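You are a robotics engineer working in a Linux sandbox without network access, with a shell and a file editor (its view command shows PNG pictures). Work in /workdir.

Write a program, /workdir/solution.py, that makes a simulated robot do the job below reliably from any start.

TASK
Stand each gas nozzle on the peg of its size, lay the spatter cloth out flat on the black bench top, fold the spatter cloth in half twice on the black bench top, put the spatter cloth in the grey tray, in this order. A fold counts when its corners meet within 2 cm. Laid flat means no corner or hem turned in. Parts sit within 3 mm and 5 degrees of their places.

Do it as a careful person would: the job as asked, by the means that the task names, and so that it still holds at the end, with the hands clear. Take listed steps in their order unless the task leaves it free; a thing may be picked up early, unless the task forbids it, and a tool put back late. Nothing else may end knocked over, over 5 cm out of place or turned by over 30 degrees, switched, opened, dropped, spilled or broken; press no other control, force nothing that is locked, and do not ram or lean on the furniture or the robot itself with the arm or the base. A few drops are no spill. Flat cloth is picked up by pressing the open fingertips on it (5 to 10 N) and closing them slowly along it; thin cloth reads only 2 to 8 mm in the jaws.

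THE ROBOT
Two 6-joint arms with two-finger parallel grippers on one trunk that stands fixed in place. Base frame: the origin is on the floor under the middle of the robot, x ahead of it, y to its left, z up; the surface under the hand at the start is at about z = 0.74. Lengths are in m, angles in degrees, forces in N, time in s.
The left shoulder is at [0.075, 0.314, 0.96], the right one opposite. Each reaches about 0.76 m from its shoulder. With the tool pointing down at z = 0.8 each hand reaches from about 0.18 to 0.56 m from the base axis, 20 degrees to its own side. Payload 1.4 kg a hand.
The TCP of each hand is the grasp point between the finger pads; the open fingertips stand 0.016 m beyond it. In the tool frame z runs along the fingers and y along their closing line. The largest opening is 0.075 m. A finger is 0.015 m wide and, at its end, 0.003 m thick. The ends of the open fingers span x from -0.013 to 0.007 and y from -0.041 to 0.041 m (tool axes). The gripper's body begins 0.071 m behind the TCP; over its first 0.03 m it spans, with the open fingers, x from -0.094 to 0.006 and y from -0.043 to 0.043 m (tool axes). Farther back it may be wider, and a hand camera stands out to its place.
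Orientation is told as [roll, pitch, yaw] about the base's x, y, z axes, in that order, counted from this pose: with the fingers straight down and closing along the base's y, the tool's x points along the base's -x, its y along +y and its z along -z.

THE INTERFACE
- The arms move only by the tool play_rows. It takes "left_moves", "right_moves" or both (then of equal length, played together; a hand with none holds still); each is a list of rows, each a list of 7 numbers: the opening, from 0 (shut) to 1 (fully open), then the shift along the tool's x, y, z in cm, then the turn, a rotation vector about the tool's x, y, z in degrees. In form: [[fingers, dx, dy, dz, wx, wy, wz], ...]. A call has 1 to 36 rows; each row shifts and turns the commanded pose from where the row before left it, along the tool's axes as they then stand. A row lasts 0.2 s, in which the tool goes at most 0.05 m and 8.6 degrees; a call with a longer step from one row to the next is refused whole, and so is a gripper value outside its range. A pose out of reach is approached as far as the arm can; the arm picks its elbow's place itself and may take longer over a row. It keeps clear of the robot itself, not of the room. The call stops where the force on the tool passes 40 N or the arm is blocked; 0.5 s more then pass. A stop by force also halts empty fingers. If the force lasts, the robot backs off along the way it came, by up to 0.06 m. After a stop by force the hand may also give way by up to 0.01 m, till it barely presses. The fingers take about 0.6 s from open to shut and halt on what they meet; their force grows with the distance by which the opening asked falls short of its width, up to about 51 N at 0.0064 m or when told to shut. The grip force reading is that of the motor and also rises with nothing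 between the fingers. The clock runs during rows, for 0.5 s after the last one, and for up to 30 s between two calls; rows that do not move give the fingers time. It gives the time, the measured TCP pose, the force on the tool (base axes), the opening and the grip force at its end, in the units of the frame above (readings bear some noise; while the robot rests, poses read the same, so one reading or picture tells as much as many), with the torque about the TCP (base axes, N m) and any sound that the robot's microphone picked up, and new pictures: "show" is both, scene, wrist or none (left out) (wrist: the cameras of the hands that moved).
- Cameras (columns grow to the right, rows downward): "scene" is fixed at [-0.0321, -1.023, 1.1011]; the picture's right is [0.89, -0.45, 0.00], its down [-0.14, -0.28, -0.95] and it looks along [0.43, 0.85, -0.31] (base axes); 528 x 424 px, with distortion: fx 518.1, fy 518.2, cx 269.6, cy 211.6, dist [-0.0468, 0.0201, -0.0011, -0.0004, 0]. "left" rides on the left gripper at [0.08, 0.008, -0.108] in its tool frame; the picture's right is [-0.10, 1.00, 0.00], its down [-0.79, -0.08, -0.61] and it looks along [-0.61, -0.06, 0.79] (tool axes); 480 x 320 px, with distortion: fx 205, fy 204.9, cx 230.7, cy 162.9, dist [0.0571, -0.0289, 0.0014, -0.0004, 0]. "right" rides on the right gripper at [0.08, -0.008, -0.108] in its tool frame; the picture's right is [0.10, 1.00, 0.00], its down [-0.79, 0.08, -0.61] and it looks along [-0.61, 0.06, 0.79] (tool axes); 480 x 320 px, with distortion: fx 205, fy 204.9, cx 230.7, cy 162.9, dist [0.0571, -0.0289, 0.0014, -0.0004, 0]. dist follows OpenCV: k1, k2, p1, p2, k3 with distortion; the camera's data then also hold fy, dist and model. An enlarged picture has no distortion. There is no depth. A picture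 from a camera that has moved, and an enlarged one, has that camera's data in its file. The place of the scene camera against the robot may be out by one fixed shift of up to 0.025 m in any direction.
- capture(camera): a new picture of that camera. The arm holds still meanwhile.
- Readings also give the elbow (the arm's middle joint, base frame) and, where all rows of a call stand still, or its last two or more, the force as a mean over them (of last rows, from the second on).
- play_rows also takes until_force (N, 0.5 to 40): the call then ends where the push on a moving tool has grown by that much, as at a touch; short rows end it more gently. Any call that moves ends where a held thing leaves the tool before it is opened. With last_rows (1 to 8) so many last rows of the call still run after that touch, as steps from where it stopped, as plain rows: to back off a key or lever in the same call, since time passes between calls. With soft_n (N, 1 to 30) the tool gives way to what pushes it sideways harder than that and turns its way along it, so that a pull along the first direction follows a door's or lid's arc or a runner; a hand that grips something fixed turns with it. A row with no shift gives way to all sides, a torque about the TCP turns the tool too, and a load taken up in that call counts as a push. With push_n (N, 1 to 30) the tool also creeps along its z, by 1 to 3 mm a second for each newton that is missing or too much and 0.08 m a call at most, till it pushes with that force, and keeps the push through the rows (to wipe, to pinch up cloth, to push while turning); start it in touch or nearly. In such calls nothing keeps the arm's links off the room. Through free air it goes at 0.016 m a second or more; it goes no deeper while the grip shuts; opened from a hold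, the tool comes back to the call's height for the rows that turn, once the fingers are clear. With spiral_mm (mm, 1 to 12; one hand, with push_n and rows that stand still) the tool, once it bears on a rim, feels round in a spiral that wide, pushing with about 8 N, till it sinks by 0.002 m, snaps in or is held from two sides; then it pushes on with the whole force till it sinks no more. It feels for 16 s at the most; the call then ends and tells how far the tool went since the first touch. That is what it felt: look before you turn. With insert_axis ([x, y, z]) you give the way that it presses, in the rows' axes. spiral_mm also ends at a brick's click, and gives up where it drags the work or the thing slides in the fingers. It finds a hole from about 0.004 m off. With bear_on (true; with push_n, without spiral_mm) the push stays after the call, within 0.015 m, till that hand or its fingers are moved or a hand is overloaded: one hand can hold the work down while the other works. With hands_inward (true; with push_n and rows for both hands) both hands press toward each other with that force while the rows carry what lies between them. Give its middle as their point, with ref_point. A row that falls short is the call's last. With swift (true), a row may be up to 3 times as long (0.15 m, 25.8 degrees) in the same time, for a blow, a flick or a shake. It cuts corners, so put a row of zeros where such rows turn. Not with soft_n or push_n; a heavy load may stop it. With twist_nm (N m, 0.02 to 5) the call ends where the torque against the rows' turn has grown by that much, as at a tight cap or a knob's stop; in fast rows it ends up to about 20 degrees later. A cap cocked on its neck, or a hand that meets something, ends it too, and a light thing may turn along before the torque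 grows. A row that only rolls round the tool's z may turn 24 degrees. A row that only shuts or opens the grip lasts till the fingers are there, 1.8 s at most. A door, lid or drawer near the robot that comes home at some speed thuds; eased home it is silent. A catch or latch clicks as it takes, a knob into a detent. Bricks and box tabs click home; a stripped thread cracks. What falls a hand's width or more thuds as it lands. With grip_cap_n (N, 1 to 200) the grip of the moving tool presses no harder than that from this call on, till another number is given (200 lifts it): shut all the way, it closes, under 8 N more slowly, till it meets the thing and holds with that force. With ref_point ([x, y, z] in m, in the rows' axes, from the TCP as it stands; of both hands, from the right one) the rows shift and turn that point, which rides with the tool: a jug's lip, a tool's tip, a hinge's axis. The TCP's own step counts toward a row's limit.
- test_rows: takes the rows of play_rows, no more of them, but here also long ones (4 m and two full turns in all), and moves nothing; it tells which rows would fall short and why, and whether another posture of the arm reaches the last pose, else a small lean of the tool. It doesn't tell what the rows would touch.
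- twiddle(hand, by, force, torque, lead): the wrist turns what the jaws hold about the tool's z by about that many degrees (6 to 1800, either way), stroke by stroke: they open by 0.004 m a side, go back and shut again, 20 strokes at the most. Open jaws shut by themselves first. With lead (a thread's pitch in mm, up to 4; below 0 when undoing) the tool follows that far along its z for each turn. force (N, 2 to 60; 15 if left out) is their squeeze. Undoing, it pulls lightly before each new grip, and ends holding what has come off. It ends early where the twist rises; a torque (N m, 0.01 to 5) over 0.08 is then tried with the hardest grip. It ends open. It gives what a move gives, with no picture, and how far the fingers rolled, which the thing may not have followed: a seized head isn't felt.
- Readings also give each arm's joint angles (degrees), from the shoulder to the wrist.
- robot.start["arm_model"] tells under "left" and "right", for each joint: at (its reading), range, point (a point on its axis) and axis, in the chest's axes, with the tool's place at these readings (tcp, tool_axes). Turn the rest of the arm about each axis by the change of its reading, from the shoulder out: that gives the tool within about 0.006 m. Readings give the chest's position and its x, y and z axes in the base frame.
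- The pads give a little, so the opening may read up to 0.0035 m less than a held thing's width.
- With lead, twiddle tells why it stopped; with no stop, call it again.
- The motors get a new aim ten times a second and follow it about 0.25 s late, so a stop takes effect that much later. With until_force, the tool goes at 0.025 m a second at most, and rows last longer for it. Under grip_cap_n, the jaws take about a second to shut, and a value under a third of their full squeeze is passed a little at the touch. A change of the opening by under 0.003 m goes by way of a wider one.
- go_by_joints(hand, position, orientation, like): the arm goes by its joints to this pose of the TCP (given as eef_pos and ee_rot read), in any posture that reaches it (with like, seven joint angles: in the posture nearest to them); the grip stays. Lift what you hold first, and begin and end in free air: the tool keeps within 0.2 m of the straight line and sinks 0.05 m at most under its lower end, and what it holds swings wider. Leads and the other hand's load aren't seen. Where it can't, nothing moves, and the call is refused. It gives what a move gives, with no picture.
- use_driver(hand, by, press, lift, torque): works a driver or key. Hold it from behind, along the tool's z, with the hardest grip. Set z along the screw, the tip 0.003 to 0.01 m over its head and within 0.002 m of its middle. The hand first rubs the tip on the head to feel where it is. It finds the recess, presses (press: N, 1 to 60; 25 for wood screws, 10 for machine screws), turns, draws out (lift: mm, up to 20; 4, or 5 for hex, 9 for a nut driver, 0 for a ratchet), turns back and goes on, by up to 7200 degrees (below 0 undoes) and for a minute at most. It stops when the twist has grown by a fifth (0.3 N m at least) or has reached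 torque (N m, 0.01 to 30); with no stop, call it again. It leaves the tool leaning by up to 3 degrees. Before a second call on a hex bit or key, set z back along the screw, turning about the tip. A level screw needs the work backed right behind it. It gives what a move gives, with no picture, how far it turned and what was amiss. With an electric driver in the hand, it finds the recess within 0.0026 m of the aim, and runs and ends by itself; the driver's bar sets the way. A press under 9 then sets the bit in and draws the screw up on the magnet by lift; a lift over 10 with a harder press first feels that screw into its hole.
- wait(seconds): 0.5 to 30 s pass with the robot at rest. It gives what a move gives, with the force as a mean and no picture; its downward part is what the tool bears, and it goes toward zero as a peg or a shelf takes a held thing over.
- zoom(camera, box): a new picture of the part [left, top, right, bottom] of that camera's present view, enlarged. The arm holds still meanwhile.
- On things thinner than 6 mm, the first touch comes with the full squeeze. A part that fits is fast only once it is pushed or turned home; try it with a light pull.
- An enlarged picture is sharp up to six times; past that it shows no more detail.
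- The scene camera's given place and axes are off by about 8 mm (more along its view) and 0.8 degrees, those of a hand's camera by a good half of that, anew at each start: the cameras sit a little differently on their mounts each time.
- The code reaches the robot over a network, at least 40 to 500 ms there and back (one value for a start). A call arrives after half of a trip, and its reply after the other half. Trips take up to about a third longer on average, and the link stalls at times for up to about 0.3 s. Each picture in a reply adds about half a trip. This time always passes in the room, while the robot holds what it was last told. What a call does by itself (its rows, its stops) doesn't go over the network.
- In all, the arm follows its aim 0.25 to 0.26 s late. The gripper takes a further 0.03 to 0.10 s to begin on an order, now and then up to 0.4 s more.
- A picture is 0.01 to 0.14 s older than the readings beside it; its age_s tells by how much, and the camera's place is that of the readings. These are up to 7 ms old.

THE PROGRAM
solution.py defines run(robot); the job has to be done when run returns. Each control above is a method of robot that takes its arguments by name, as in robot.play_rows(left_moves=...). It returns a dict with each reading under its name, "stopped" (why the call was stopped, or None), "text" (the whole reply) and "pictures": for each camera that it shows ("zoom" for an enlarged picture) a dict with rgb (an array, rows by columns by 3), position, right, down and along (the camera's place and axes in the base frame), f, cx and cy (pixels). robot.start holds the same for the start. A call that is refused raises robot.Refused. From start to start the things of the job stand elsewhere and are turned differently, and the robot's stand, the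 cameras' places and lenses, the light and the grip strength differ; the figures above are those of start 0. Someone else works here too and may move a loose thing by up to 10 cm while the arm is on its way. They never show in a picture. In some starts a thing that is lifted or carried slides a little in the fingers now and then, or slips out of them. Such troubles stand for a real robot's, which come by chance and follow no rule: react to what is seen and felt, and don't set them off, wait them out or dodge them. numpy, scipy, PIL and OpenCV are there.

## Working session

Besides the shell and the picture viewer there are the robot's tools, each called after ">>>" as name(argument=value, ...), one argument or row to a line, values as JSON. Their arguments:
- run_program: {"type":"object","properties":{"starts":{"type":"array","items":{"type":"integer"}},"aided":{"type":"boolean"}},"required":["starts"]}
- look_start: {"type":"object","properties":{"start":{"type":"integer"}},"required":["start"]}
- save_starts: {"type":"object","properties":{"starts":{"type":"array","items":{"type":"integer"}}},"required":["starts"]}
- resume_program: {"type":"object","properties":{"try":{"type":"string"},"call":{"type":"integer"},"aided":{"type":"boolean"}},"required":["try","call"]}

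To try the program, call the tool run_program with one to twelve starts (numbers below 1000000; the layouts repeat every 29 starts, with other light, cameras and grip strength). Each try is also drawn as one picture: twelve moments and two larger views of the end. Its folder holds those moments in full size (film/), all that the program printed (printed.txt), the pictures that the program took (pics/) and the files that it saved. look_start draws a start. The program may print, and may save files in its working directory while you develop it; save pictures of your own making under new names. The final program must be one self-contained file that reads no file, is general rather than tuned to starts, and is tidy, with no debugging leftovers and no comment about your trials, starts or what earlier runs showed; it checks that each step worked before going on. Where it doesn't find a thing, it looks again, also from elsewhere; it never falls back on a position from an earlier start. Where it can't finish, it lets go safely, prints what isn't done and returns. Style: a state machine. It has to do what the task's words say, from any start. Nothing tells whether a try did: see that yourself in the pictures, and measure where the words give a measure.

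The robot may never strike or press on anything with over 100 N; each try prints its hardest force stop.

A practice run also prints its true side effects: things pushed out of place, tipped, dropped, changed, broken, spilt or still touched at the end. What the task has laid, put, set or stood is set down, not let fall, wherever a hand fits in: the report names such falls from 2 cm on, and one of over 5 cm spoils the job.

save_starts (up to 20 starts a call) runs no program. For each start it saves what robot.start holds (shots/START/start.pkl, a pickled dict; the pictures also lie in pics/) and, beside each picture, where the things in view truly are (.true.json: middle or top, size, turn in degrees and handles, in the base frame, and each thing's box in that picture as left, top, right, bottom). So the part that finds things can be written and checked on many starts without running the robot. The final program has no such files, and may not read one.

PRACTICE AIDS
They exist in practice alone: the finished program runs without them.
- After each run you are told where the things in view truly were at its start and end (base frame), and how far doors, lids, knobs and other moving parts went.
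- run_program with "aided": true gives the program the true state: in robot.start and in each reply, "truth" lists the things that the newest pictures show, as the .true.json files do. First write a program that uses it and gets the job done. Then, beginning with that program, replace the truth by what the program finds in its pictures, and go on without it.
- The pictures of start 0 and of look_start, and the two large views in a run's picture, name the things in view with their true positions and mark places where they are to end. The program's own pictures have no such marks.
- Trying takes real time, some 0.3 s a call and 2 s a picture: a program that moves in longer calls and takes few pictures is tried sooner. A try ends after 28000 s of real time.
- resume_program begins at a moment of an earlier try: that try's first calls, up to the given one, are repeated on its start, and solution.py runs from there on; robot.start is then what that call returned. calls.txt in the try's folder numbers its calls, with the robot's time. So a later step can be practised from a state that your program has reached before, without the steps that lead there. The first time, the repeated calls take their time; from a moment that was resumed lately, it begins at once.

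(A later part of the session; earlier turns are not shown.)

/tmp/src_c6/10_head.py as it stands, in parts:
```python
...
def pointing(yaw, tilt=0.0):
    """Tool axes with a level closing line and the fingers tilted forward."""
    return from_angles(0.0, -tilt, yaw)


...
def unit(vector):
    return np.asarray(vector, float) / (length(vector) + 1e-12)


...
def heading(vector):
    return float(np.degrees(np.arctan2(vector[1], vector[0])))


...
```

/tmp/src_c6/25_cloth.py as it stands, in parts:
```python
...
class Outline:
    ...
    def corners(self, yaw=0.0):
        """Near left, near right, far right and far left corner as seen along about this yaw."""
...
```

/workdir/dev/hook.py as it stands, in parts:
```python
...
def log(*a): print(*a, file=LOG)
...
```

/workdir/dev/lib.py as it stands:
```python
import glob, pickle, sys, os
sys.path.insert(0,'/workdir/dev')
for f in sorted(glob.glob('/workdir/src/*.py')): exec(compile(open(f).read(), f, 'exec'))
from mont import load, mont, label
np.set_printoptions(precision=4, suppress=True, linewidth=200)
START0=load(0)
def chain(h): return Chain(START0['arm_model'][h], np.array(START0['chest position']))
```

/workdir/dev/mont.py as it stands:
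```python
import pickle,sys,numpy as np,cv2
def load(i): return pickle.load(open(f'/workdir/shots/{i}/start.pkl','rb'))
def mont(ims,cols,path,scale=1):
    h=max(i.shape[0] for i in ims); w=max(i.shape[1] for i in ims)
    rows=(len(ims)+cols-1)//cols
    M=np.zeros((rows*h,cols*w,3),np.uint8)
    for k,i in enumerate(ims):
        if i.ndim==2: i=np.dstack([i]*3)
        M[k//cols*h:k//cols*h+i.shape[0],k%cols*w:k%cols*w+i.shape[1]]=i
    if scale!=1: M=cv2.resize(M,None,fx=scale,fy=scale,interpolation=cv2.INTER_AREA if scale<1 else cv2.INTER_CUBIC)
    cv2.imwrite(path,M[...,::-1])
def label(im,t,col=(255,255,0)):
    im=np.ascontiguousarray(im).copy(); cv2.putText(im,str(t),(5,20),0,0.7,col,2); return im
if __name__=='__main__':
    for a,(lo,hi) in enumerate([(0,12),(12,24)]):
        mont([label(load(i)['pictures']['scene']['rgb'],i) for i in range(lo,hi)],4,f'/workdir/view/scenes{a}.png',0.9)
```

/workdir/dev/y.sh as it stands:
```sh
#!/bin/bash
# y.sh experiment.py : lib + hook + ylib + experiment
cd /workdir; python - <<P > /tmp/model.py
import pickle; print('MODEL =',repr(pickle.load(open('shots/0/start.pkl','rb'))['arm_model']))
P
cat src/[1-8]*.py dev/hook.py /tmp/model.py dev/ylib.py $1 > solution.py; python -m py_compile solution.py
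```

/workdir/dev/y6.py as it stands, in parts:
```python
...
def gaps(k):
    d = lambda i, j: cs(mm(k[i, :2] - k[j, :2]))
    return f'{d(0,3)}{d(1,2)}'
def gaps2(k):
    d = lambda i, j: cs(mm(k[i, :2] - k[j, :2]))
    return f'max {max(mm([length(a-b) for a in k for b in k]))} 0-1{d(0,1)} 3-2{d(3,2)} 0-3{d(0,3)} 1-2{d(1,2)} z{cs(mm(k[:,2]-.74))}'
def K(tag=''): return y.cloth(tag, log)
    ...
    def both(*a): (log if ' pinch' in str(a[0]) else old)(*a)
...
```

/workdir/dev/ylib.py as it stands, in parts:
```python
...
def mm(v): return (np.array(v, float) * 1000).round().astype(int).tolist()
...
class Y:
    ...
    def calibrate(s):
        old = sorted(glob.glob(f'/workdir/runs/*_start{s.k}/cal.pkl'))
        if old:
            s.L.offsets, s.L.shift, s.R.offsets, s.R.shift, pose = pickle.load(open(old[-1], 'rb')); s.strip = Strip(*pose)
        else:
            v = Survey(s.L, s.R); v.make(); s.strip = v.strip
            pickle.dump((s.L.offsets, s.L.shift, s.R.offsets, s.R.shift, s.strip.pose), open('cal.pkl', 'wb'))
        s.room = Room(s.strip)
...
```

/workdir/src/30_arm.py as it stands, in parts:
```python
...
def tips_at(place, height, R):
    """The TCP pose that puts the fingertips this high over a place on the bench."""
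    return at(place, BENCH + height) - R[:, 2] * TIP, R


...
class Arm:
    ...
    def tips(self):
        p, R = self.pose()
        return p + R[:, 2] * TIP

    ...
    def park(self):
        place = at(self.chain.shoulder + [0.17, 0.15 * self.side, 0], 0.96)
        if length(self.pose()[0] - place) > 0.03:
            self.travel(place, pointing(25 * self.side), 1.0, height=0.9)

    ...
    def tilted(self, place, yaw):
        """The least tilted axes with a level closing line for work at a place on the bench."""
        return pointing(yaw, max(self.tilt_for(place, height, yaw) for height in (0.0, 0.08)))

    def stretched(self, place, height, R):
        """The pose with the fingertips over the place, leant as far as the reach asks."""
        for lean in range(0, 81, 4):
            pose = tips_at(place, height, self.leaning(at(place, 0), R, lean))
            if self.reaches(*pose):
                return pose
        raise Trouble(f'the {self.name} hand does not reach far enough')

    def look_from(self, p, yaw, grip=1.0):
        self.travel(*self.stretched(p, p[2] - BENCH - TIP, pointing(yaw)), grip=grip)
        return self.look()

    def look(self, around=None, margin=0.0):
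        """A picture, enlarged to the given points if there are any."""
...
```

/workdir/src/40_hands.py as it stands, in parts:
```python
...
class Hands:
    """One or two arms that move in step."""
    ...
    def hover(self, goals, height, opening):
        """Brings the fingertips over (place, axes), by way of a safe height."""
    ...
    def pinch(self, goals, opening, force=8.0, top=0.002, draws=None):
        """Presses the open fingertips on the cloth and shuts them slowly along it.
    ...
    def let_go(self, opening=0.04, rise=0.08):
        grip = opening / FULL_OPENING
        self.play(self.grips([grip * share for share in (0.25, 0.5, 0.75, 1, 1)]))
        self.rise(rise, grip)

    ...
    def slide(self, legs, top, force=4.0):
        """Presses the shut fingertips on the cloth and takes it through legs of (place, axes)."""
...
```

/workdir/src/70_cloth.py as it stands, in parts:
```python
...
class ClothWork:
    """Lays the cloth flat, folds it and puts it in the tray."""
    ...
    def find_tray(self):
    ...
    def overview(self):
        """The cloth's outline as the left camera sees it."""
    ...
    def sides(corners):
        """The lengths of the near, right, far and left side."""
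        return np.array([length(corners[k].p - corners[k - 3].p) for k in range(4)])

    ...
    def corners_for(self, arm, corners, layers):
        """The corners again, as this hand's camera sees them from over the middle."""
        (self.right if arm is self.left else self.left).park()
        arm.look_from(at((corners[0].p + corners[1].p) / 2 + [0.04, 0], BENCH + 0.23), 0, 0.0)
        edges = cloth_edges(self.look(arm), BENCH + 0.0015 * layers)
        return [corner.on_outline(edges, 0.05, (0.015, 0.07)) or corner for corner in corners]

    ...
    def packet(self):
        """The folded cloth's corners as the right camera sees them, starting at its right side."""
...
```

```bash
cd /workdir; cat src/20_vision.py
```

```text
# ---------------------------------------------------------------- pictures

class View:
    """An undistorted picture with the place (p) and axes (R) of its camera."""

    def __init__(self, picture):
        self.f = float(picture['f'])
        self.centre = np.array([picture['cx'], picture['cy']], float)
        self.p = np.array(picture['position'], float)
        axes = np.array([picture['right'], picture['down'], picture['along']]).T
        self.R = Rotation.from_matrix(axes).as_matrix()
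        self.rgb = np.ascontiguousarray(picture['rgb'])
        self.size = np.array(self.rgb.shape[1::-1])
        if 'dist' in picture:
            ideal = np.array([[self.f, 0, self.centre[0]], [0, self.f, self.centre[1]], [0, 0, 1]])
            real = ideal.copy()
            real[1, 1] = picture.get('fy', self.f)
            maps = cv2.initUndistortRectifyMap(real, np.array(picture['dist'], float), None, ideal,
                                               tuple(self.size), cv2.CV_32FC1)
            self.rgb = cv2.remap(self.rgb, *maps, cv2.INTER_CUBIC, borderMode=cv2.BORDER_REPLICATE)
        red, green, blue = cv2.split(cv2.GaussianBlur(self.rgb.astype(np.float32), (0, 0), 0.8))
        warmth = (red - blue) / (red + blue + 20)
        self.light = np.log(red + green + blue + 30)
        grey = (np.abs(warmth) < 0.2) & (self.light < 6.1)
        self.warmth = warmth - (np.median(warmth[grey]) if grey.sum() > 2000 else 0.0)
        self.redness = (red - green) / (red + green + 20)
        self.hidden = np.zeros(self.light.shape, np.uint8)

    def local(self, points):
        return (np.atleast_2d(points) - self.p) @ self.R

    def flatten(self, local):
        return self.f * local[:, :2] / np.maximum(local[:, 2:], 1e-3) + self.centre

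    def pixels(self, points):
        return self.flatten(self.local(points))

    def on_plane(self, pixels, z):
        pixels = np.atleast_2d(pixels)
        rays = np.c_[(pixels - self.centre) / self.f, np.ones(len(pixels))] @ self.R.T
        return self.p + rays * (z - self.p[2]) / np.minimum(rays[:, 2:], -1e-3)

    def shows(self, points, margin=2):
        pixels = self.pixels(points)
        inside = ((pixels >= margin) & (pixels < self.size - 1 - margin)).all(1)
        cells = pixels[inside].round().astype(int)
        inside[inside] = self.hidden[cells[:, 1], cells[:, 0]] == 0
        return inside

    def hide(self, body):
        """Marks what a convex body covers."""
        ahead = body[self.local(body)[:, 2] > 0.005]
        if len(ahead) > 2:
            pixels = np.clip(self.pixels(ahead), -20000, 20000).round().astype(np.int32)
            cv2.fillConvexPoly(self.hidden, cv2.convexHull(pixels), 1)

    def pale(self):
        """How much lighter than the bench top each pixel is, and which ones have no colour."""
        plain = (np.abs(self.warmth) < 0.07) & (self.hidden == 0)
        bench = np.percentile(self.light[plain], 35) if plain.any() else np.inf
        return self.light - bench, plain

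    def from_above(self, image, grid, z):
        """The image on a level plane, and where on that plane it is really seen."""
        points = grid.points(z)
        pixels = self.pixels(points).astype(np.float32).reshape(*grid.shape, 2)
        return (cv2.remap(image, pixels, None, cv2.INTER_LINEAR),
                self.shows(points).reshape(grid.shape))


class Grid:
    """A map of the bench: rows run along x, columns along y."""

    def __init__(self, low, high, step):
        self.low, self.step = np.array(low[:2], float), step
        self.shape = tuple(np.ceil((np.array(high[:2]) - self.low) / step).astype(int))

    def points(self, z):
        cells = np.indices(self.shape).reshape(2, -1).T
        return np.c_[self.place(cells), np.full(len(cells), z)]

    def place(self, cells):
        return self.low + np.asarray(cells) * self.step

    def cell(self, places):
        return (np.asarray(places)[..., :2] - self.low) / self.step


def best_box(view, votes, grid, z, size, yaws):
    """Match, place and yaw of the level rectangle with the most votes inside and least around."""
    votes, seen = view.from_above(votes.astype(np.float32), grid, z)
    reach = int((length(size[:2]) / 2 + 0.03) / grid.step)
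    offsets = np.stack(np.mgrid[-reach:reach + 1, -reach:reach + 1], -1) * grid.step
    matches = []
    for yaw in yaws:
        beyond = np.maximum(np.abs(offsets @ direction(yaw)) - size[0] / 2,
                            np.abs(offsets @ across(direction(yaw))) - size[1] / 2)
        inside, rim = beyond < 0, (beyond >= 0) & (beyond < 0.02)
        kernel = (inside / inside.sum() - rim / rim.sum()).astype(np.float32)
        match = cv2.filter2D(votes * seen, -1, kernel, borderType=cv2.BORDER_CONSTANT)
        matches.append((match.max(), grid.place(np.unravel_index(match.argmax(), grid.shape)), yaw))
    return max(matches, key=lambda found: found[0])


def outline(view, vertices, R, t, gap):
    """Points along the outline of a convex body, with their outward normals in the picture."""
    local = vertices @ R.T + t
    ahead = local[:, 2] > 0.03
    if ahead.sum() < 3:
        return np.zeros((0, 3)), np.zeros((0, 2))
    vertices, local = vertices[ahead], local[ahead]
    pixels = view.flatten(local)
    first = cv2.convexHull(pixels.astype(np.float32), returnPoints=False).ravel()
    second = np.roll(first, -1)
    sides = pixels[second] - pixels[first]
    lengths = np.linalg.norm(sides, axis=1) + 1e-9
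    ends = np.r_[0, np.cumsum(lengths)]
    along = np.arange(0, ends[-1], gap)
    side = np.searchsorted(ends, along, 'right') - 1
    share = (along - ends[side]) / lengths[side]
    near, far = local[first[side], 2], local[second[side], 2]
    share = (share * near / (share * near + (1 - share) * far))[:, None]
    points = vertices[first[side]] * (1 - share) + vertices[second[side]] * share
    return points, sides[side][:, ::-1] * [1, -1] / lengths[side, None]


def seek_edges(image, pixels, normals, reach, least):
    """The steepest fall of the image along each normal, and whether it is a real edge."""
    steps = np.arange(-reach - 1, reach + 1.01, 0.5)
    line = pixels[:, None] + steps[None, :, None] * normals[:, None]
    values = map_coordinates(image, [line[..., 1], line[..., 0]], order=1, mode='nearest')
    fall = -2 * np.gradient(values, axis=1)
    best = np.argmax(fall[:, 2:-2] * (1 - 0.3 * (steps[2:-2] / reach) ** 2), axis=1) + 2
    before, peak, after = (fall[np.arange(len(best)), best + k] for k in (-1, 0, 1))
    fine = np.clip((before - after) / (2 * (before - 2 * peak + after) - 1e-9), -1, 1)
    return pixels + (steps[best] + fine / 2)[:, None] * normals, peak > least


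def robust_steps(misfit, x, sigma, scale):
    """Gauss-Newton steps with a prior at zero; also gives the information in the data."""
    for _ in range(2):
        errors = misfit(x)
        slopes = np.array([(misfit(x + 1e-5 * e) - errors) / 1e-5 for e in np.eye(len(x))])
        weighted = slopes / (scale ** 2 + errors ** 2) / 8
        information = weighted @ slopes.T
        x = x - np.linalg.solve(information + np.diag(sigma ** -2.0),
                                weighted @ errors + x / sigma ** 2)
    return x, information


class Fit:
    """Pulls a model onto the edges of a picture.

    parts: (vertices, image, least edge, gap in pixels, top of the usable outline) each;
    placing(x) gives the model's turn and shift in the camera's axes.
    """

    def __init__(self, view, parts, placing, sigma, reaches, x=None):
        sigma = np.array(sigma, float)
        self.x = np.zeros(len(sigma)) if x is None else x
        self.information = np.zeros((len(sigma),) * 2)
        self.hits, self.share, self.part_hits, self.spread = 0, 0.0, np.zeros(len(parts)), np.inf
        for reach in reaches:
            R, t = placing(self.x)
            found = [self.edges(view, part, R, t, reach) for part in parts]
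            points, normals, edges, real = (np.concatenate(column) for column in zip(*found))
            if real.sum() < 6:
                return

            def misfit(x, use=real):
                R, t = placing(x)
                return ((view.flatten(points[use] @ R.T + t) - edges[use]) * normals[use]).sum(1)

            self.x, self.information = robust_steps(misfit, self.x, sigma, max(0.5, reach / 5))
        errors = np.abs(misfit(self.x, slice(None)))
        close = real & (errors < 0.7 + view.f / 1200)
        self.hits, self.share = int(close.sum()), float(close.mean())
        self.spread = float(np.where(real, np.minimum(errors, reach), reach).mean())
        borders = np.cumsum([len(part[0]) for part in found])[:-1]
        self.part_hits = np.array([part.sum() for part in np.split(close, borders)])

    @staticmethod
    def edges(view, part, R, t, reach):
        vertices, image, least, gap, top = part
        points, normals = outline(view, vertices, R, t, gap)
        local = points @ R.T + t
        keep = view.shows(local @ view.R.T + view.p) & (points[:, 2] <= top)
        if not keep.any():
            return np.zeros((0, 3)), np.zeros((0, 2)), np.zeros((0, 2)), np.zeros(0, bool)
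        edges, real = seek_edges(image, view.flatten(local[keep]), normals[keep], reach, least)
        return points[keep], normals[keep], edges, real


# ---------------------------------------------------------------- the fingers in the picture

def finger_outline(opening):
    """Points on the outline of both fingertips and the way it runs there (tool axes)."""
    corners = np.array([[0.0065, 0.0063, -0.008], [0.0065, 0.0023, 0.014], [0.0065, 0, 0.014],
                        [-0.005, 0, 0.014], [-0.0248, 0, -0.011]]) + [0, opening / 2, 0]
    points, ways = [], []
    for side in (-1, 1):
        chain = corners * [1, side, 1]
        for start, end, count in zip(chain, chain[1:], (10, 3, 5, 8)):
            points += [start + (k + 0.5) / count * (end - start) for k in range(count)]
            ways += [(end - start) * side] * count
    return np.array(points), np.array(ways)


def finger_shift(view, light, R, t, opening):
    """How far the fingers lie from where the camera's nominal mount would put them."""
    points, ways = finger_outline(opening)

    def pixels(points):
        return view.flatten(points @ R.T + t)

    runs = pixels(points + 0.01 * ways) - pixels(points)
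    normals = runs[:, ::-1] * [-1, 1] / np.linalg.norm(runs, axis=1)[:, None]
    down, right = np.gradient(light)
    trials = np.mgrid[-14:15, -14:15, -14:15:2].reshape(3, -1).T / 1000
    cells = pixels((points + trials[:, None]).reshape(-1, 3)).round().astype(int)
    columns, rows = cells.reshape(len(trials), -1, 2).transpose(2, 0, 1)
    rise = right[rows, columns] * normals[:, 0] + down[rows, columns] * normals[:, 1]
    shift = trials[np.clip(rise, -0.05, 0.12).sum(1).argmax()]
    for _ in range(3):
        edges, real = seek_edges(-light, pixels(points + shift), normals, 2, 0.02)

        def misfit(x):
            return ((pixels(points + x) - edges) * normals).sum(1)[real]

        shift, _ = robust_steps(misfit, shift, np.full(3, 0.005), 0.2)
    return shift, (np.abs(misfit(shift)) < 0.6).sum() / len(points)


def gripper_bodies(opening):
    """Convex pieces that cover the fingers and the gripper's body (tool axes)."""
    lower = np.array([[0.007, 0, 0.016], [0.007, 0.003, 0.016], [-0.007, 0, 0.016],
                      [0.007, 0.008, -0.012], [-0.028, 0, -0.012], [-0.028, 0.004, -0.012]])
    upper = np.array([[0.008, 0, -0.06], [0.008, 0.029, -0.06], [-0.075, 0, -0.06],
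                      [-0.075, 0.012, -0.06], [0.006, 0.022, -0.08], [-0.09, 0, -0.075]])
    pieces = [lower, np.vstack([lower[3:], [[0.007, 0, -0.012]], upper])]
    body = np.array([[x, y, z] for x in (-0.094, 0.008) for y in (-0.05, 0.05)
                     for z in (-0.068, -0.1)])
    return [(piece + [0, opening / 2, 0]) * [1, side, 1]
            for piece in pieces for side in (-1, 1)] + [body]


def gripper_points(opening):
    """Points all through the fingers, the gripper's body and its camera (tool axes)."""
    camera = np.array([[x, y, z] for x in (0.03, 0.105) for y in (-0.03, 0.03)
                       for z in (-0.09, -0.135)])
    return np.vstack([np.linspace(body[:, None], body[None], 7).reshape(-1, 3)
                      for body in gripper_bodies(opening) + [camera]])


# ---------------------------------------------------------------- the peg strip

PLATE_BODY = np.array([[x, y, z] for x in np.linspace(-PLATE[0] / 2, PLATE[0] / 2, 36)
                       for y in (-PLATE[1] / 2, PLATE[1] / 2) for z in (0, PLATE[2])])
PEG_HEADS = [np.vstack([ring(size / 2000 - 0.00035, PLATE[2] + PEG_HEIGHT - 0.0019, x),
                        ring(size / 2000 - 0.00125, PLATE[2] + PEG_HEIGHT, x)])
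             for size, x in PEG_X.items()]


class Strip:
    """Where the peg strip lies; its own x runs from the smallest peg to the largest."""

    def __init__(self, x, y, yaw):
        self.pose = np.array([x, y, yaw])
        self.p, self.R = np.array([x, y, BENCH]), turn(UP * yaw)

    def point(self, x, y=0.0, z=0.0):
        return self.p + self.R @ [x, y, z]

    def seat(self, size):
        return self.point(PEG_X[size], 0.0, PLATE[2])

    def space(self):
        """Points round the strip with the nozzles on it."""
        return np.array([self.point(x, y * wide, z) for x in np.linspace(-0.16, 0.16, 17)
                         for y in (-1, 1) for wide, z in ((0.022, PLATE[2]), (0.014, 0.06))])

    def covers(self, point, margin=0.0):
        return bool((np.abs((point - self.p) @ self.R)[:2] < PLATE[:2] / 2 + margin).all())

    def fit(self, view, sigma, reaches, x=None):
        """Fits the correction of the camera's pose that puts the strip on its picture."""
        view = copy.copy(view)
        brown = cv2.dilate((view.warmth > 0.22).astype(np.uint8), np.ones((7, 7)))
        view.hidden = view.hidden | brown
        parts = [(PLATE_BODY, -view.warmth, 0.012, 8, 1.0)]
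        parts += [(head, view.warmth, 0.012, 3, 1.0) for head in PEG_HEADS]

        def placing(x):
            back = (turn(x[3:]) @ view.R).T
            return back @ self.R, back @ (self.p - view.p - x[:3])

        return Fit(view, parts, placing, np.repeat(sigma, 3), reaches, x)

    def search(self, view, sigma):
        """Like fit, for a camera whose pose may be degrees out."""
        starts = [np.r_[0, 0, 0, x, y, 0] * sigma[1] for x in (-1, 0, 1) for y in (-1, 0, 1)]
        fits = [self.fit(view, sigma, (14, 9, 6, 4, 2), x) for x in starts]
        return max(fits, key=lambda fit: fit.hits)


def spot_strip(view):
    """A rough place of the strip: the best match of a blue bar in the view from above."""
    grid = Grid(view.p[:2] - 0.55, view.p[:2] + 0.55, 0.005)
    blue = (view.warmth < -0.06) & (view.redness < -0.04) & (view.light > 5.0)
    votes = blue - 0.3 * (np.abs(view.warmth) < 0.06)
    match, place, yaw = best_box(view, votes, grid, BENCH + PLATE[2], PLATE, range(-90, 90, 6))
    return Strip(*place, np.radians(yaw)) if match > 0.3 else None


# ---------------------------------------------------------------- nozzles

def nozzle_radius(size):
    return size / 2000 + 0.0033


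def nozzle_height(size):
    return 0.024 + 0.0009 * size


def nozzle_rings(size):
    """Foot, shoulder, neck and mouth of a nozzle, and the bore in its mouth."""
    radius, height = nozzle_radius(size), nozzle_height(size)
    neck = 0.48 * radius + 0.0015
    body = np.vstack([ring(radius - 0.0004, 0.0), ring(radius, 0.39 * height),
                      ring(neck, height - 0.003), ring(neck - 0.0009, height)])
    return body, ring(0.342 * radius, height)


class Nozzle:
    """A nozzle as fitted to a picture: the middle of its foot (p) and its axis."""

    def __init__(self, view, size, p, axis, sigma, reaches):
        body, bore = nozzle_rings(size)
        parts = [(body, view.warmth, 0.02, 2.5, nozzle_height(size) - 0.0035)]
        if unit(view.p - p) @ axis > 0.25:
            parts.append((bore, -view.light, 0.06, 2.5, 1.0))
        axes = Rotation.align_vectors([axis], [UP])[0].as_matrix()
        middle = UP * nozzle_height(size) / 2
        centre = p + axes @ middle

        def placing(x):
            R = turn(x[3:]) @ axes
            return view.R.T @ R, view.R.T @ (centre + x[:3] - R @ middle - view.p)

        fit = Fit(view, parts, placing, sigma, reaches)
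        self.size, self.axis = size, turn(fit.x[3:]) @ axis
        self.centre = centre + fit.x[:3]
        self.p = self.centre - self.axis * middle[2]
        self.share, self.hits, self.spread = fit.share, fit.hits, fit.spread

    @property
    def fits(self):
        return self.share > 0.55 and self.hits > 25


def brown_spots(view, z=BENCH):
    """Places where something of a nozzle's colour and bulk is seen."""
    brown = (view.warmth > 0.12) & (view.redness > 0.06) & (view.hidden == 0)
    brown = cv2.morphologyEx(brown.astype(np.uint8), cv2.MORPH_OPEN, np.ones((3, 3)))
    count, labels, boxes, middles = cv2.connectedComponentsWithStats(brown)
    spots = []
    for k in range(1, count):
        place = view.on_plane(middles[k], z + 0.015)[0]
        area = boxes[k, 4] * (view.local(place)[0, 2] / view.f) ** 2
        if length(place - view.p) < 0.55 and 0.00006 < area < 0.0035:
            if np.median(view.light[labels == k]) < 5.9:
                spots.append(place)
    return spots


def standing_nozzle(view, place, z=BENCH, sizes=SIZES):
    """The best fit of an upright nozzle near this place."""
    reach = np.clip(0.007 * view.f / length(place - view.p), 4, 30)
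    sigma = [0.01, 0.01, 0.001, 0.005, 0.005, 0.005]
    reaches = (reach, reach * 0.6, max(2.5, reach * 0.3), 2.5)
    return max((Nozzle(view, size, at(place, z), UP, sigma, reaches) for size in sizes),
               key=lambda nozzle: nozzle.hits * nozzle.share)
```

```bash
cd /workdir; cat src/25_cloth.py; grep -n "def " dev/xlib.py; sed -n '/def fold2/,$p' dev/xlib.py
```

```text
# ---------------------------------------------------------------- the bench and the tray

class Room:
    """A map of what stands in the way on the bench: pale things, the tray and the strip."""

    GRID = Grid((0.05, -0.85), (1.0, 0.95), 0.005)

    def __init__(self, strip):
        self.strip, self.tray = strip, None
        self.pale, self.bare = np.zeros((2, *self.GRID.shape), bool)

    def add(self, view):
        lightness, plain = view.pale()
        lightness, seen = view.from_above(lightness, self.GRID, BENCH)
        plain = seen & (view.from_above(plain.astype(np.uint8), self.GRID, BENCH)[0] > 0)
        pale = (plain & (lightness > 0.5)).astype(np.uint8)
        things = np.zeros_like(pale)
        for contour in cv2.findContours(pale, cv2.RETR_EXTERNAL, cv2.CHAIN_APPROX_SIMPLE)[0]:
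            if cv2.contourArea(contour) * self.GRID.step ** 2 > 0.003:
                cv2.fillConvexPoly(things, cv2.convexHull(contour), 1)
        self.pale |= things > 0
        self.bare |= plain & (things == 0) & (np.abs(lightness) < 0.3)

    def clearances(self, low_things=True):
        """A function that gives the distance of points from the things; negative inside."""
        taken = (self.pale & ~self.bare).astype(np.uint8)
        taken = cv2.morphologyEx(taken, cv2.MORPH_OPEN, np.ones((3, 3)))
        taken = cv2.morphologyEx(taken, cv2.MORPH_CLOSE, np.ones((15, 15)))
        boxes = [rectangle(self.strip.p, np.degrees(self.strip.pose[2]), *PLATE[:2])]
        boxes += [self.tray.corners] if self.tray else []
        for box in boxes if low_things else []:
            cv2.fillConvexPoly(taken, self.GRID.cell(box)[:, ::-1].round().astype(np.int32), 1)
        distances = np.minimum(cv2.distanceTransform(1 - taken, cv2.DIST_L2, 5), 100)
        distances -= cv2.distanceTransform(taken, cv2.DIST_L2, 5)
        return lambda points: self.GRID.step * map_coordinates(
            distances, self.GRID.cell(points).T, order=1, mode='nearest')


class Tray:
    """The tray as a pale square; its way is the axis that points most to the right."""

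    def __init__(self, view):
        lightness, plain = view.pale()
        votes = np.where(plain, np.clip(lightness * 4 - 0.8, -0.4, 1), 0)
        size, z = (TRAY_SIDE, TRAY_SIDE), BENCH + TRAY_HEIGHT
        grid = Grid(view.p[:2] - 0.6, view.p[:2] + 0.6, 0.008)
        _, place, yaw = best_box(view, votes, grid, z, size, range(-45, 45, 6))
        grid = Grid(place - 0.24, place + 0.24, 0.003)
        match, self.p, yaw = best_box(view, votes, grid, z, size, np.arange(-6, 7, 1.5) + yaw)
        self.yaw = wrapped(yaw, 90)
        self.way = -across(direction(self.yaw))
        self.corners = rectangle(self.p, self.yaw, *size)
        self.match, self.found = match, match > 0.6


# ---------------------------------------------------------------- the cloth in the picture

def cloth_mask(view):
    orange = ((view.warmth > 0.14) & (view.redness > 0.28 * view.warmth)
              & (view.redness < 0.85 * view.warmth) & (view.hidden == 0))
    return cv2.morphologyEx(orange.astype(np.uint8), cv2.MORPH_OPEN, np.ones((3, 3)))


def cloth_patches(view, z):
    """The contours of all large pieces of cloth in the picture."""
    contours, _ = cv2.findContours(cloth_mask(view), cv2.RETR_EXTERNAL, cv2.CHAIN_APPROX_NONE)
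    least = min(0.01 * view.hidden.size, (0.04 * view.f / (view.p[2] - z)) ** 2)
    return [contour[:, 0] for contour in contours if cv2.contourArea(contour) > least]


def cloth_edges(view, z=BENCH + 0.002):
    """Points of the cloth's outline that are really seen, on a level plane."""
    pixels = np.vstack(cloth_patches(view, z) + [np.zeros((0, 2), int)])
    margin = 2 * int(2 + view.f / 80) + 1
    blind = cv2.dilate(view.hidden, np.ones((margin, margin)))
    blind[:3] = blind[-3:] = blind[:, :3] = blind[:, -3:] = 1
    return view.on_plane(pixels[blind[pixels[:, 1], pixels[:, 0]] == 0], z)[:, :2]


def fitted_line(points, way):
    """A point on the line through the points, and its direction as near as may be to the way."""
    line = cv2.fitLine(points.astype(np.float32), cv2.DIST_L1, 0, 1e-4, 1e-3).ravel().astype(float)
    return line[2:], line[:2] * np.sign(line[:2] @ way)


class Corner:
    """A corner of the cloth and the ways in which its two hems leave it."""

    def __init__(self, p, ways, blunt=0.0):
        self.p, self.ways, self.blunt = p, ways, blunt

    @property
    def angle(self):
        return float(np.degrees(np.arccos(np.clip(self.ways[0] @ self.ways[1], -1, 1))))

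    def inside(self, first, second):
        """The place so far along the first hem and so far along the second."""
        return self.p + self.ways[0] * first + self.ways[1] * second

    def on_outline(self, edges, within=0.04, span=(0.006, 0.05)):
        """This corner as these outline points show it, or None."""
        near = edges[np.linalg.norm(edges - self.p, axis=1) < within + span[1]]
        if len(near) < 10:
            return None
        tip = near[np.argmin(near @ (self.ways[0] + self.ways[1]))]
        offsets = edges - tip
        distances = np.linalg.norm(offsets, axis=1)
        lines = []
        for way, other in (self.ways, self.ways[::-1]):
            hem = edges[(distances > span[0]) & (distances < span[1])
                        & (offsets @ way > offsets @ other)]
            if len(hem) < 5 or np.ptp(hem @ way) < 0.012:
                return None
            lines.append(fitted_line(hem, way))
        corner = Corner(tip, [way for _, way in lines])
        if length(tip - self.p) > within or not 50 < corner.angle < 130:
            return None
        normals = np.array([across(way) for _, way in lines])
        crossing = np.linalg.solve(normals, [across(way) @ point for point, way in lines])
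        corner.blunt = float(np.linalg.norm(near - crossing, axis=1).min())
        corner.p = crossing if corner.blunt < 0.006 else tip
        return corner

    def on_cloth(self, view, within=0.05):
        """This corner where it lies on top of other cloth, found by its hems' shadows, or None."""
        grid = Grid(self.p - 0.12, self.p + 0.12, 0.001)
        inner = cv2.erode(cloth_mask(view), np.ones((9, 9))).astype(np.float32)
        light, seen = view.from_above(view.light, grid, BENCH + 0.004)
        inner = view.from_above(inner, grid, BENCH + 0.004)[0] * seen
        around = (cv2.GaussianBlur(light * inner, (0, 0), 4)
                  / (cv2.GaussianBlur(inner, (0, 0), 4) + 1e-3))
        dark = (around - cv2.GaussianBlur(light, (0, 0), 0.8)) * (inner > 0.99)
        dark = np.clip(dark / np.sqrt((dark ** 2).sum() / (inner.sum() + 1) + 1e-12), -1.0, 1.0)
        steps = np.arange(-within, within, grid.step)
        places = self.p + np.stack(np.meshgrid(steps, steps), -1).reshape(-1, 2)
        scores, ways = [], []
        for way in self.ways:
            trials = [direction(heading(way) + off) for off in range(-18, 19, 2)]
            lines = np.array([map_coordinates(
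                dark, grid.cell(places[:, None] + np.linspace(0.002, 0.06, 30)[:, None] * trial).T,
                order=1).mean(0) for trial in trials])
            scores.append(lines.max(0))
            ways.append(np.array(trials)[lines.argmax(0)])
        best = np.argmax(np.sqrt(np.maximum(scores, 0)).sum(0))
        corner = Corner(places[best], [way[best] for way in ways])
        corner.score = [score[best] for score in scores]
        return corner if min(corner.score) > 0.2 else None


class Outline:
    """The cloth's outline on the bench, from views of one camera."""

    GRID = Grid((0.05, -0.85), (0.95, 0.6), 0.002)

    def __init__(self, views, z=BENCH + 0.002):
        cloth, seen = np.zeros((2, *self.GRID.shape), bool)
        for view in views:
            mask = np.zeros_like(view.hidden)
            cv2.drawContours(mask, [patch[:, None] for patch in cloth_patches(view, z)], -1, 1, -1)
            mask, shown = view.from_above(mask, self.GRID, z)
            cloth |= shown & (mask > 0)
            seen |= shown
        _, labels, boxes, _ = cv2.connectedComponentsWithStats(
            cv2.dilate(cloth.astype(np.uint8), np.ones((25, 25))))
        self.found = len(boxes) > 1
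        if not self.found:
            return
        cloth &= labels == 1 + boxes[1:, 4].argmax()
        points = self.GRID.place(np.argwhere(cloth)).astype(np.float32)
        self.hull = cv2.convexHull(points)[:, 0].astype(float)
        self.area = cv2.contourArea(self.hull.astype(np.float32))
        edges = np.vstack([cloth_edges(view, z) for view in views])
        low, high = self.hull.min(0) - 0.01, self.hull.max(0) + 0.01
        self.edges = edges[((edges > low) & (edges < high)).all(1)]
        blind = cv2.dilate((~seen).astype(np.uint8), np.ones((7, 7)))
        self.whole = not blind[tuple(self.GRID.cell(self.polygon()).round().astype(int).T)].any()

    def polygon(self):
        return cv2.approxPolyDP(self.hull.astype(np.float32), 0.012, True)[:, 0].astype(float)

    def corners(self, yaw=0.0):
        """Near left, near right, far right and far left corner as seen along about this yaw."""
        middle, size, angle = cv2.minAreaRect(self.hull.astype(np.float32))
        quarters = round((yaw - angle) / 90)
        box = rectangle(middle, angle + 90 * quarters, *(size[::-1] if quarters % 2 else size))
        corners = []
        for k, (sideways, lengthways) in enumerate([(1, 3), (0, 2), (3, 1), (2, 0)]):
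            guess = Corner(box[k], [unit(box[sideways] - box[k]), unit(box[lengthways] - box[k])])
            corner = guess.on_outline(self.edges, 0.07, (0.025, 0.09))
            if corner is None:
                guess.blunt = float(np.linalg.norm(self.hull - guess.p, axis=1).min())
            corners.append(corner or guess)
        return corners

    def long_hem(self):
        """The best square corner, and where the other end of its long hem lies if turned in."""
        polygon, options = self.polygon(), []
        for k, vertex in enumerate(polygon):
            ways = [unit(polygon[(k + step) % len(polygon)] - vertex) for step in (1, -1)]
            for guess in (Corner(vertex, ways), Corner(vertex, ways[::-1])):
                corner = guess.on_outline(self.edges, 0.03, (0.01, 0.14))
                if corner is not None:
                    opposite = np.linalg.norm(self.hull - corner.inside(LONG, SHORT), axis=1).min()
                    options.append((abs(corner.angle - 90) / 200 + opposite, corner))
        if not options:
            return None
        free = min(options, key=lambda option: option[0])[1]
        inward = across(free.ways[0]) * np.sign(across(free.ways[0]) @ free.ways[1])
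        along, deep = ((self.edges - free.p) @ way for way in (free.ways[0], inward))
        hem_end = along[np.abs(deep) < 0.01].max()
        crease = self.edges[(deep > 0.015) & (deep < 0.15) & (along > hem_end - 0.03)]
        if len(crease) < 5:
            return None
        origin, way = fitted_line(crease, inward)
        ways = [mirrored(hem, np.zeros(2), way) for hem in (-free.ways[0], inward)]
        return free, Corner(mirrored(free.inside(LONG, 0), origin, way), ways)
4:    def __init__(s, robot):
7:    def calibrate(s):
17:    def cloth(s, tag='', cam='scene'):
21:    def lean(s, arm, p, yaw, z=(0.757,)):
26:    def tilt(s, arm, p, yaw, z=(0.757, .82), least=0):
31:    def pinch(s, arm, p, R, op=0.045, f=7, n=10):
41:    def pinch2(s, goals, op=0.045, f=7, n=10):
54:    def grab(s, arms, goals, **kw):
62:    def release(s, arms, op=.05):
66:    def two(s, legs, step=.03, **kw):
73:def run(robot):
78:def reach(x, arm, place, h, yaw, toward=None):
85:def regrab(x, arms, goals, **kw):
93:def fwd(yaw, t): return turn([0, -np.radians(t), 0]) @ pointing(yaw)
94:def least_tilt(x, places, h, yaws, least=0):
102:def pairs(x, y0, wl, wr, yaws, legs):
108:def variant(tag, options):
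114:def mm(v): return (np.array(v) * 1000).round().astype(int).tolist()
115:def fold1(x, c, end, hend=.012, rel='plain', inset=.013, side=.032, t_end=0):
139:def grab2(x, arms, goals, op, **kw):
147:def foldA(x, c, op, outer, end, hend, side=.018, apex=.09):
170:def foldB(x, c, op, outer, end, hend, apex, side=.016):
197:def slide(x, arm, place, vector, force=3, top=.004, yaw=0):
210:def drag(x, places, vector, force=2):
218:def edge_goal(arm, p, inward, yaw, op, d, step=.0015, x=None):
223:def fold2(x, c, op, d, end, hend, apex, share=.5):
240:def to_tray(x, c, op, d, mode, share=.5):
def fold2(x, c, op, d, end, hend, apex, share=.5):
    arm = x.R; H = Hands(arm); x.L.park()
    off = np.array([-.008, -.004])
    ey = unit(c[0] + c[3] - c[1] - c[2]); ex = -across(ey)
    start = (c[1] + c[2]) / 2 - ex * .18 * share + off; goal = (c[0] + c[3]) / 2 - ex * .18 * share + off
    arm.travel(*tips_at(start, .06, pointing(heading(ex))), op / .075)
    v = arm.look(np.array([at(start, BENCH)]), .05); E = cloth_edges(v, BENCH + .003)
    E = E[np.abs((E - start) @ ex) < .01]; start = start + ey * np.median((E - start) @ ey)
    if not grab2(x, [arm], [edge_goal(arm, start, ey, heading(ex), op, d, .003, x)], op): return
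    x.cloth('gripped'); arm.look(np.array([arm.pose()[0]]), .05)
    t0 = (arm.pose()[0] + arm.pose()[1][:, 2] * TIP)[:2]; t1 = goal - ey * end
    legs = [[reach(x, arm, t0 + (t1 - t0) * s, h, heading(ex))] for s, h in ((.02, .02), (.25, .55 * apex), (.5, apex), (.6, .9 * apex), (.8, .45 * apex + .5 * hend), (1, hend))]
    H.follow(legs[:3], 0, .02); x.cloth('apex'); arm.look()
    H.follow(legs[3:], 0, .015); x.cloth('held'); arm.look()
    H.let_go(.03, away=(0, 0, .12)); arm.look(); arm.park()
    c = x.cloth('f2')[:, :2]; both('gaps', mm(c - c.mean(0)))
    return c
def to_tray(x, c, op, d, mode, share=.5):
    arm = x.R; H = Hands(arm); off = np.array([-.008, -.004])
    x.link.picture('scene'); T = x.spy.truth['grey tray']; mid = np.array(T['centre'][:2]) + off; u = direction(T['yaw'])
    ey = np.array([0, 1.]); ex = -across(ey)
    start = c.mean(0) - ey * .215 - ex * .17 * share + off
    arm.travel(*tips_at(start, .07, pointing(0)), op / .075)
    v = arm.look(np.array([at(start, BENCH)]), .06); E = cloth_edges(v, BENCH + .005)
    E = E[np.abs((E - start) @ ex) < .01]; start = start + ey * np.median((E - start) @ ey)
    if not grab2(x, [arm], [edge_goal(arm, start, ey, 0, op, d, .006, x)], op, top=.004): return
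    x.cloth('gripped'); arm.look(np.array([arm.pose()[0]]), .05)
    t0 = (arm.pose()[0] + arm.pose()[1][:, 2] * TIP)[:2]; yaw = heading(u) + 90
    mid = mid - across(u) * .17 * (share - .5)
    if mode == 'hang':
        legs = [(t0 + ey * .01, .03, 0), (t0 + ey * .15, .2, 0), (t0 + ey * .15, .27, 0), (mid - u * .095, .27, yaw), (mid - u * .09, .215, yaw), (mid + u * .01, .11, yaw), (mid + u * .09, .02, yaw)]
    else:
        legs = [(t0, .03, 0), (mid - u * .24, .06, yaw), (mid - u * .15, .08, yaw), (mid + u * .03, .08, yaw), (mid + u * .095, .05, yaw), (mid + u * .095, .02, yaw)]
    legs = [[reach(x, arm, *leg)] for leg in legs]
    H.follow(legs[:4], 0, .025); x.cloth('over'); arm.look()
    H.follow(legs[4:], 0, .015); x.cloth('held'); arm.look()
    H.let_go(.03, away=(0, 0, .16)); arm.look(); arm.park()
    c = x.cloth('tray')[:, :2]; both('gaps', mm(c - c.mean(0)))
    return c
```

```bash
cd /workdir; ls runs | tail -40 | tr '\n' ' '; cat runs/031_start5/printed.txt; cat dev/pk.py dev/crop.py; python - <<'E'
import pickle
P=pickle.load(open('runs/031_start5/log.pkl','rb'))
print([(i,p['n'],p['cam']) for i,p in enumerate(P)])
E
```

```text
036_start24 036_start3 036_start5 036_start6 036_start9 037_start1 037_start14 037_start2 037_start20 037_start24 037_start26 037_start3 037_start5 037_start6 038_start2 039_start2 040_start2 041_start2 042_start1 042_start20 042_start26 042_start6 043_start1 043_start10 043_start14 043_start16 043_start21 043_start24 043_start3 043_start5 044_start1 044_start10 044_start14 044_start16 044_start2 044_start21 044_start24 044_start3 044_start5 044_start9 #3 start [[589, 198, 8], [624, -232, 10], [640, -247, 1], [610, 191, 1]] 0.54 0.758 {}
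drag None [[2.7, -0.3, 4.8], [2.1, 0.2, 4.1]]
#12 dragged [[430, 211, 1], [471, -223, 7], [490, -236, 1], [454, 201, 1]] 0.55 0.758 {}
pinch right 0.0057 2 tip [-0. -1. -1.] roll 4.1 6.5 moved [-4. -0.  6.]
#24 gripped [[433, 197, 1], [461, -241, 14], [481, -249, 6], [456, 188, 1]] 0.53 0.761 {}
#27 apex [[433, 197, 1], [432, -22, 186], [454, -11, 179], [456, 188, 1]] 0.34 0.934 {}
#30 held [[433, 200, 1], [414, 184, 27], [443, 183, 35], [457, 190, 1]] 0.28 0.786 {}
#36 f2 [[433, 199, 1], [423, 196, 5], [448, 189, 3], [457, 190, 1]] 0.28 0.782 {}
gaps [[-7, 6], [-17, 3], [8, -5], [17, -4]]
real 400
#!/usr/bin/env python3
# pk.py out cols scale run:idx,idx,... (indices into log.pkl pictures, negative ok; 'all' or a:b)
import sys,pickle,cv2,glob
sys.path.insert(0,'/workdir/dev')
from mont import mont,label
out,cols,sc=sys.argv[1],int(sys.argv[2]),float(sys.argv[3]); ims=[]
for a in sys.argv[4:]:
    run,sel=a.split('=')
    P=pickle.load(open(f'/workdir/runs/{run}/log.pkl','rb'))
    if ':' in sel: lo,hi=sel.split(':'); S=P[int(lo or 0):int(hi) if hi else None]
    elif sel[0]=='#': S=[p for p in P if p['n'] in map(int,sel[1:].split(','))]
    else: S=[P[int(i)] for i in sel.split(',')]
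    for p in S:
        im=p['rgb']
        if im.shape[0]!=320: im=cv2.resize(im,(int(im.shape[1]*320/im.shape[0]),320),interpolation=cv2.INTER_AREA)
        ims.append(label(im.copy(),f"{run.split('start')[-1]} #{p['n']} {p['cam'][0]}"))
mont(ims,cols,f'/workdir/view/{out}.png',sc)
#!/usr/bin/env python3
# crop.py out cols run=idx ... : scene pictures rectified to a top view of the cloth area
exec(open('/workdir/dev/lib.py').read())
import os
out,cols=sys.argv[1],int(sys.argv[2]); ims=[]
for a in sys.argv[3:]:
    run,sel=a.split('='); P=pickle.load(open(f'/workdir/runs/{run}/log.pkl','rb'))
    by=[t['top'][1] for p in P for t in (p['truth'] or []) if t['name'].startswith('black')][0]
    S=[p for p in P if p['cam']=='scene']
    for i in sel.split(','):
        if int(i)>=len(S): continue
        p=S[int(i)]; v=View(p); g=Grid([.15,by-float(os.environ.get('Y',.32))],[.76,by+.34],float(os.environ.get('S',.002)))
        im,_=v.from_above(v.rgb,g,.742); im=im[::-1,::-1].copy()
        ims.append(label(im,f"{run.split('start')[-1]} #{p['n']}"))
mont(ims,cols,f'/workdir/view/{out}.png',1.0)
[(0, 1, 'left'), (1, 2, 'right'), (2, 3, 'scene'), (3, 12, 'scene'), (4, 15, 'right'), (5, 24, 'scene'), (6, 25, 'right'), (7, 27, 'scene'), (8, 28, 'right'), (9, 30, 'scene'), (10, 31, 'right'), (11, 34, 'right'), (12, 36, 'scene')]
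```

```bash
cd /workdir; python dev/pk.py a 3 1.0 031_start5=5,6,7,8,9,10,11,12
```

```text
(no output)
```

View /workdir/view/a.png

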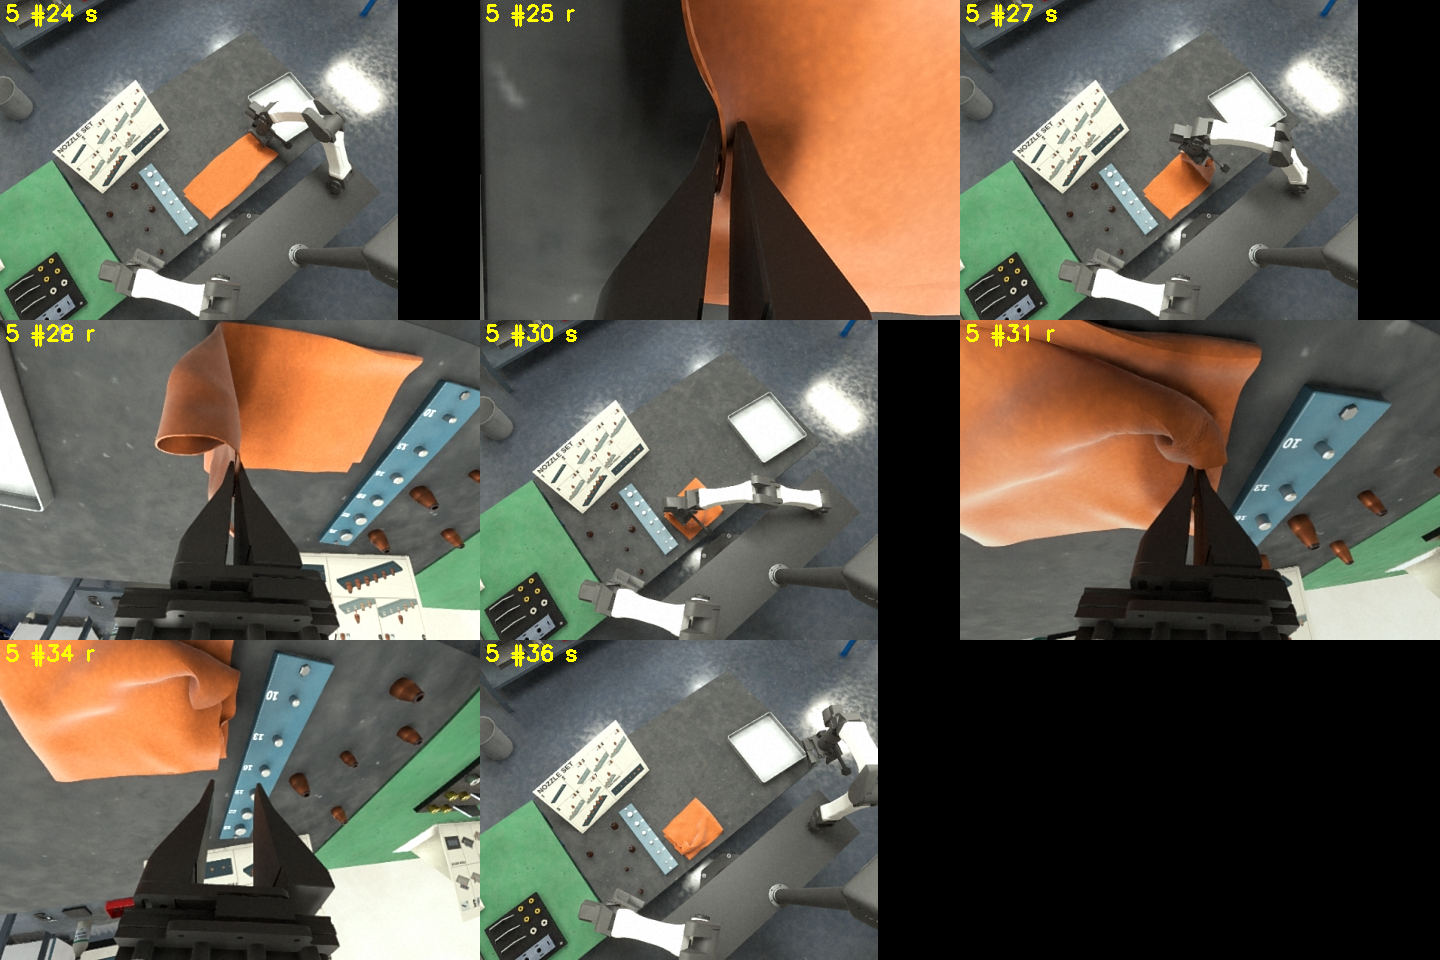

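```bash
cd /workdir; cat runs/044_start24/printed.txt | head -12; grep -n -A3 "^#90 " runs/044_start24/log.txt | cut -c1-220; cat > dev/y7.py <<'E'
exec(open('/workdir/dev/y6.py').read().split('def setup')[0])
def go(y):
    y.pws = []
    y.calibrate(); W = ClothWork(y.L, y.R, y.room); W.find_tray(); k = K('start'); both('start', gaps(k), mm(k))
    c = W.overview().corners(); c = W.corners_for(y.R, c, 2)
    mid = np.mean([q.p for q in c], axis=0); ey = unit(c[0].p + c[3].p - c[1].p - c[2].p); yaw = heading(ey) - 90
    both('mid', mm(mid), yaw, mm(W.sides(c)))
    arm = y.R; H = Hands(arm); R = arm.tilted(mid, yaw)
    for op, f in ((.075, 8), (.075, 15), (0, 0)):
        if op == 0:
            W.hands.slide([[(mid + ey * d * a.side, pointing(0)) for a in W.arms] for d in (.11, .095, .08)], .003, 3)
            y.L.park(); K('hump'); op, f = .075, 6
        H.hover([(mid, R)], .075, op); arm.look()
        H.pinch([(mid, R)], op, f, .003); arm.look(); both(mm(K('pinched')[:, :2] - arm.tips()[:2]))
        if arm.width > .004: break
        H.let_go(.06, .06)
    hang = .19
    H.go([[tips_at(mid, hang + .04, R)]], 0, .02); k = K('hang'); arm.look(); both('hang', mm(k - arm.tips()))
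    y.L.look_from([.25, .3, 1.0], -60); y.L.park()
    end = mid - ey * .2
    leg = lambda s, h: [arm.stretched(end + ey * .28 * (1 - s), h, R)]
    H.go([leg(0, hang + .04)], 0, .02)
    H.go([leg(s, .02 + (hang - .02) * r) for s, r in W.LAYING], 0, .015); both('held', gaps2(K())); arm.look()
    H.let_go(.03); arm.look(); both('f2', gaps2(K())); W.packet()
E
dev/y.sh dev/y7.py
```

```text
#42 [2.6][1.9] hang[292,234] dx[23,23] t61 laid[-11,-26,-1,-6] [1,-9,-1,3] 12
#90 f1 [1.9,2.7] dz [0,2] [-13,12][-6,8] z [1,1,3,1]
#117 p2 ['[2.0,1.9]']
#117 TROUBLE the fingers get no hold on the doubled cloth
real 593
114:#90 t=163.3 capture {'camera': 'scene'}
115:#90 f1 gaps [-13, 12] [-6, 8] 0.53 22
116-   corners [[451, 219, 741], [459, -222, 741], [465, -230, 743], [464, 207, 741]]
117:#90 f1 [1.9,2.7] dz [0,2] [-13,12][-6,8] z [1,1,3,1]
118-#91 t=168.1 play_rows {'right_moves': 18} | r [0.2382, -0.4531, 0.9651] [-0.7, -1.8, -25.0] F[-0.1, 0.0, -0.4] w0.075 0.1
119-#92 t=171.8 play_rows {'left_moves': 14} | l [0.3219, -0.0132, 0.9987] [-5.0, -5.9, 3.3] F[-2.2, 2.6, -1.3] w0.0 33.8
120-#93 t=171.8 capture {'camera': 'left'}
```

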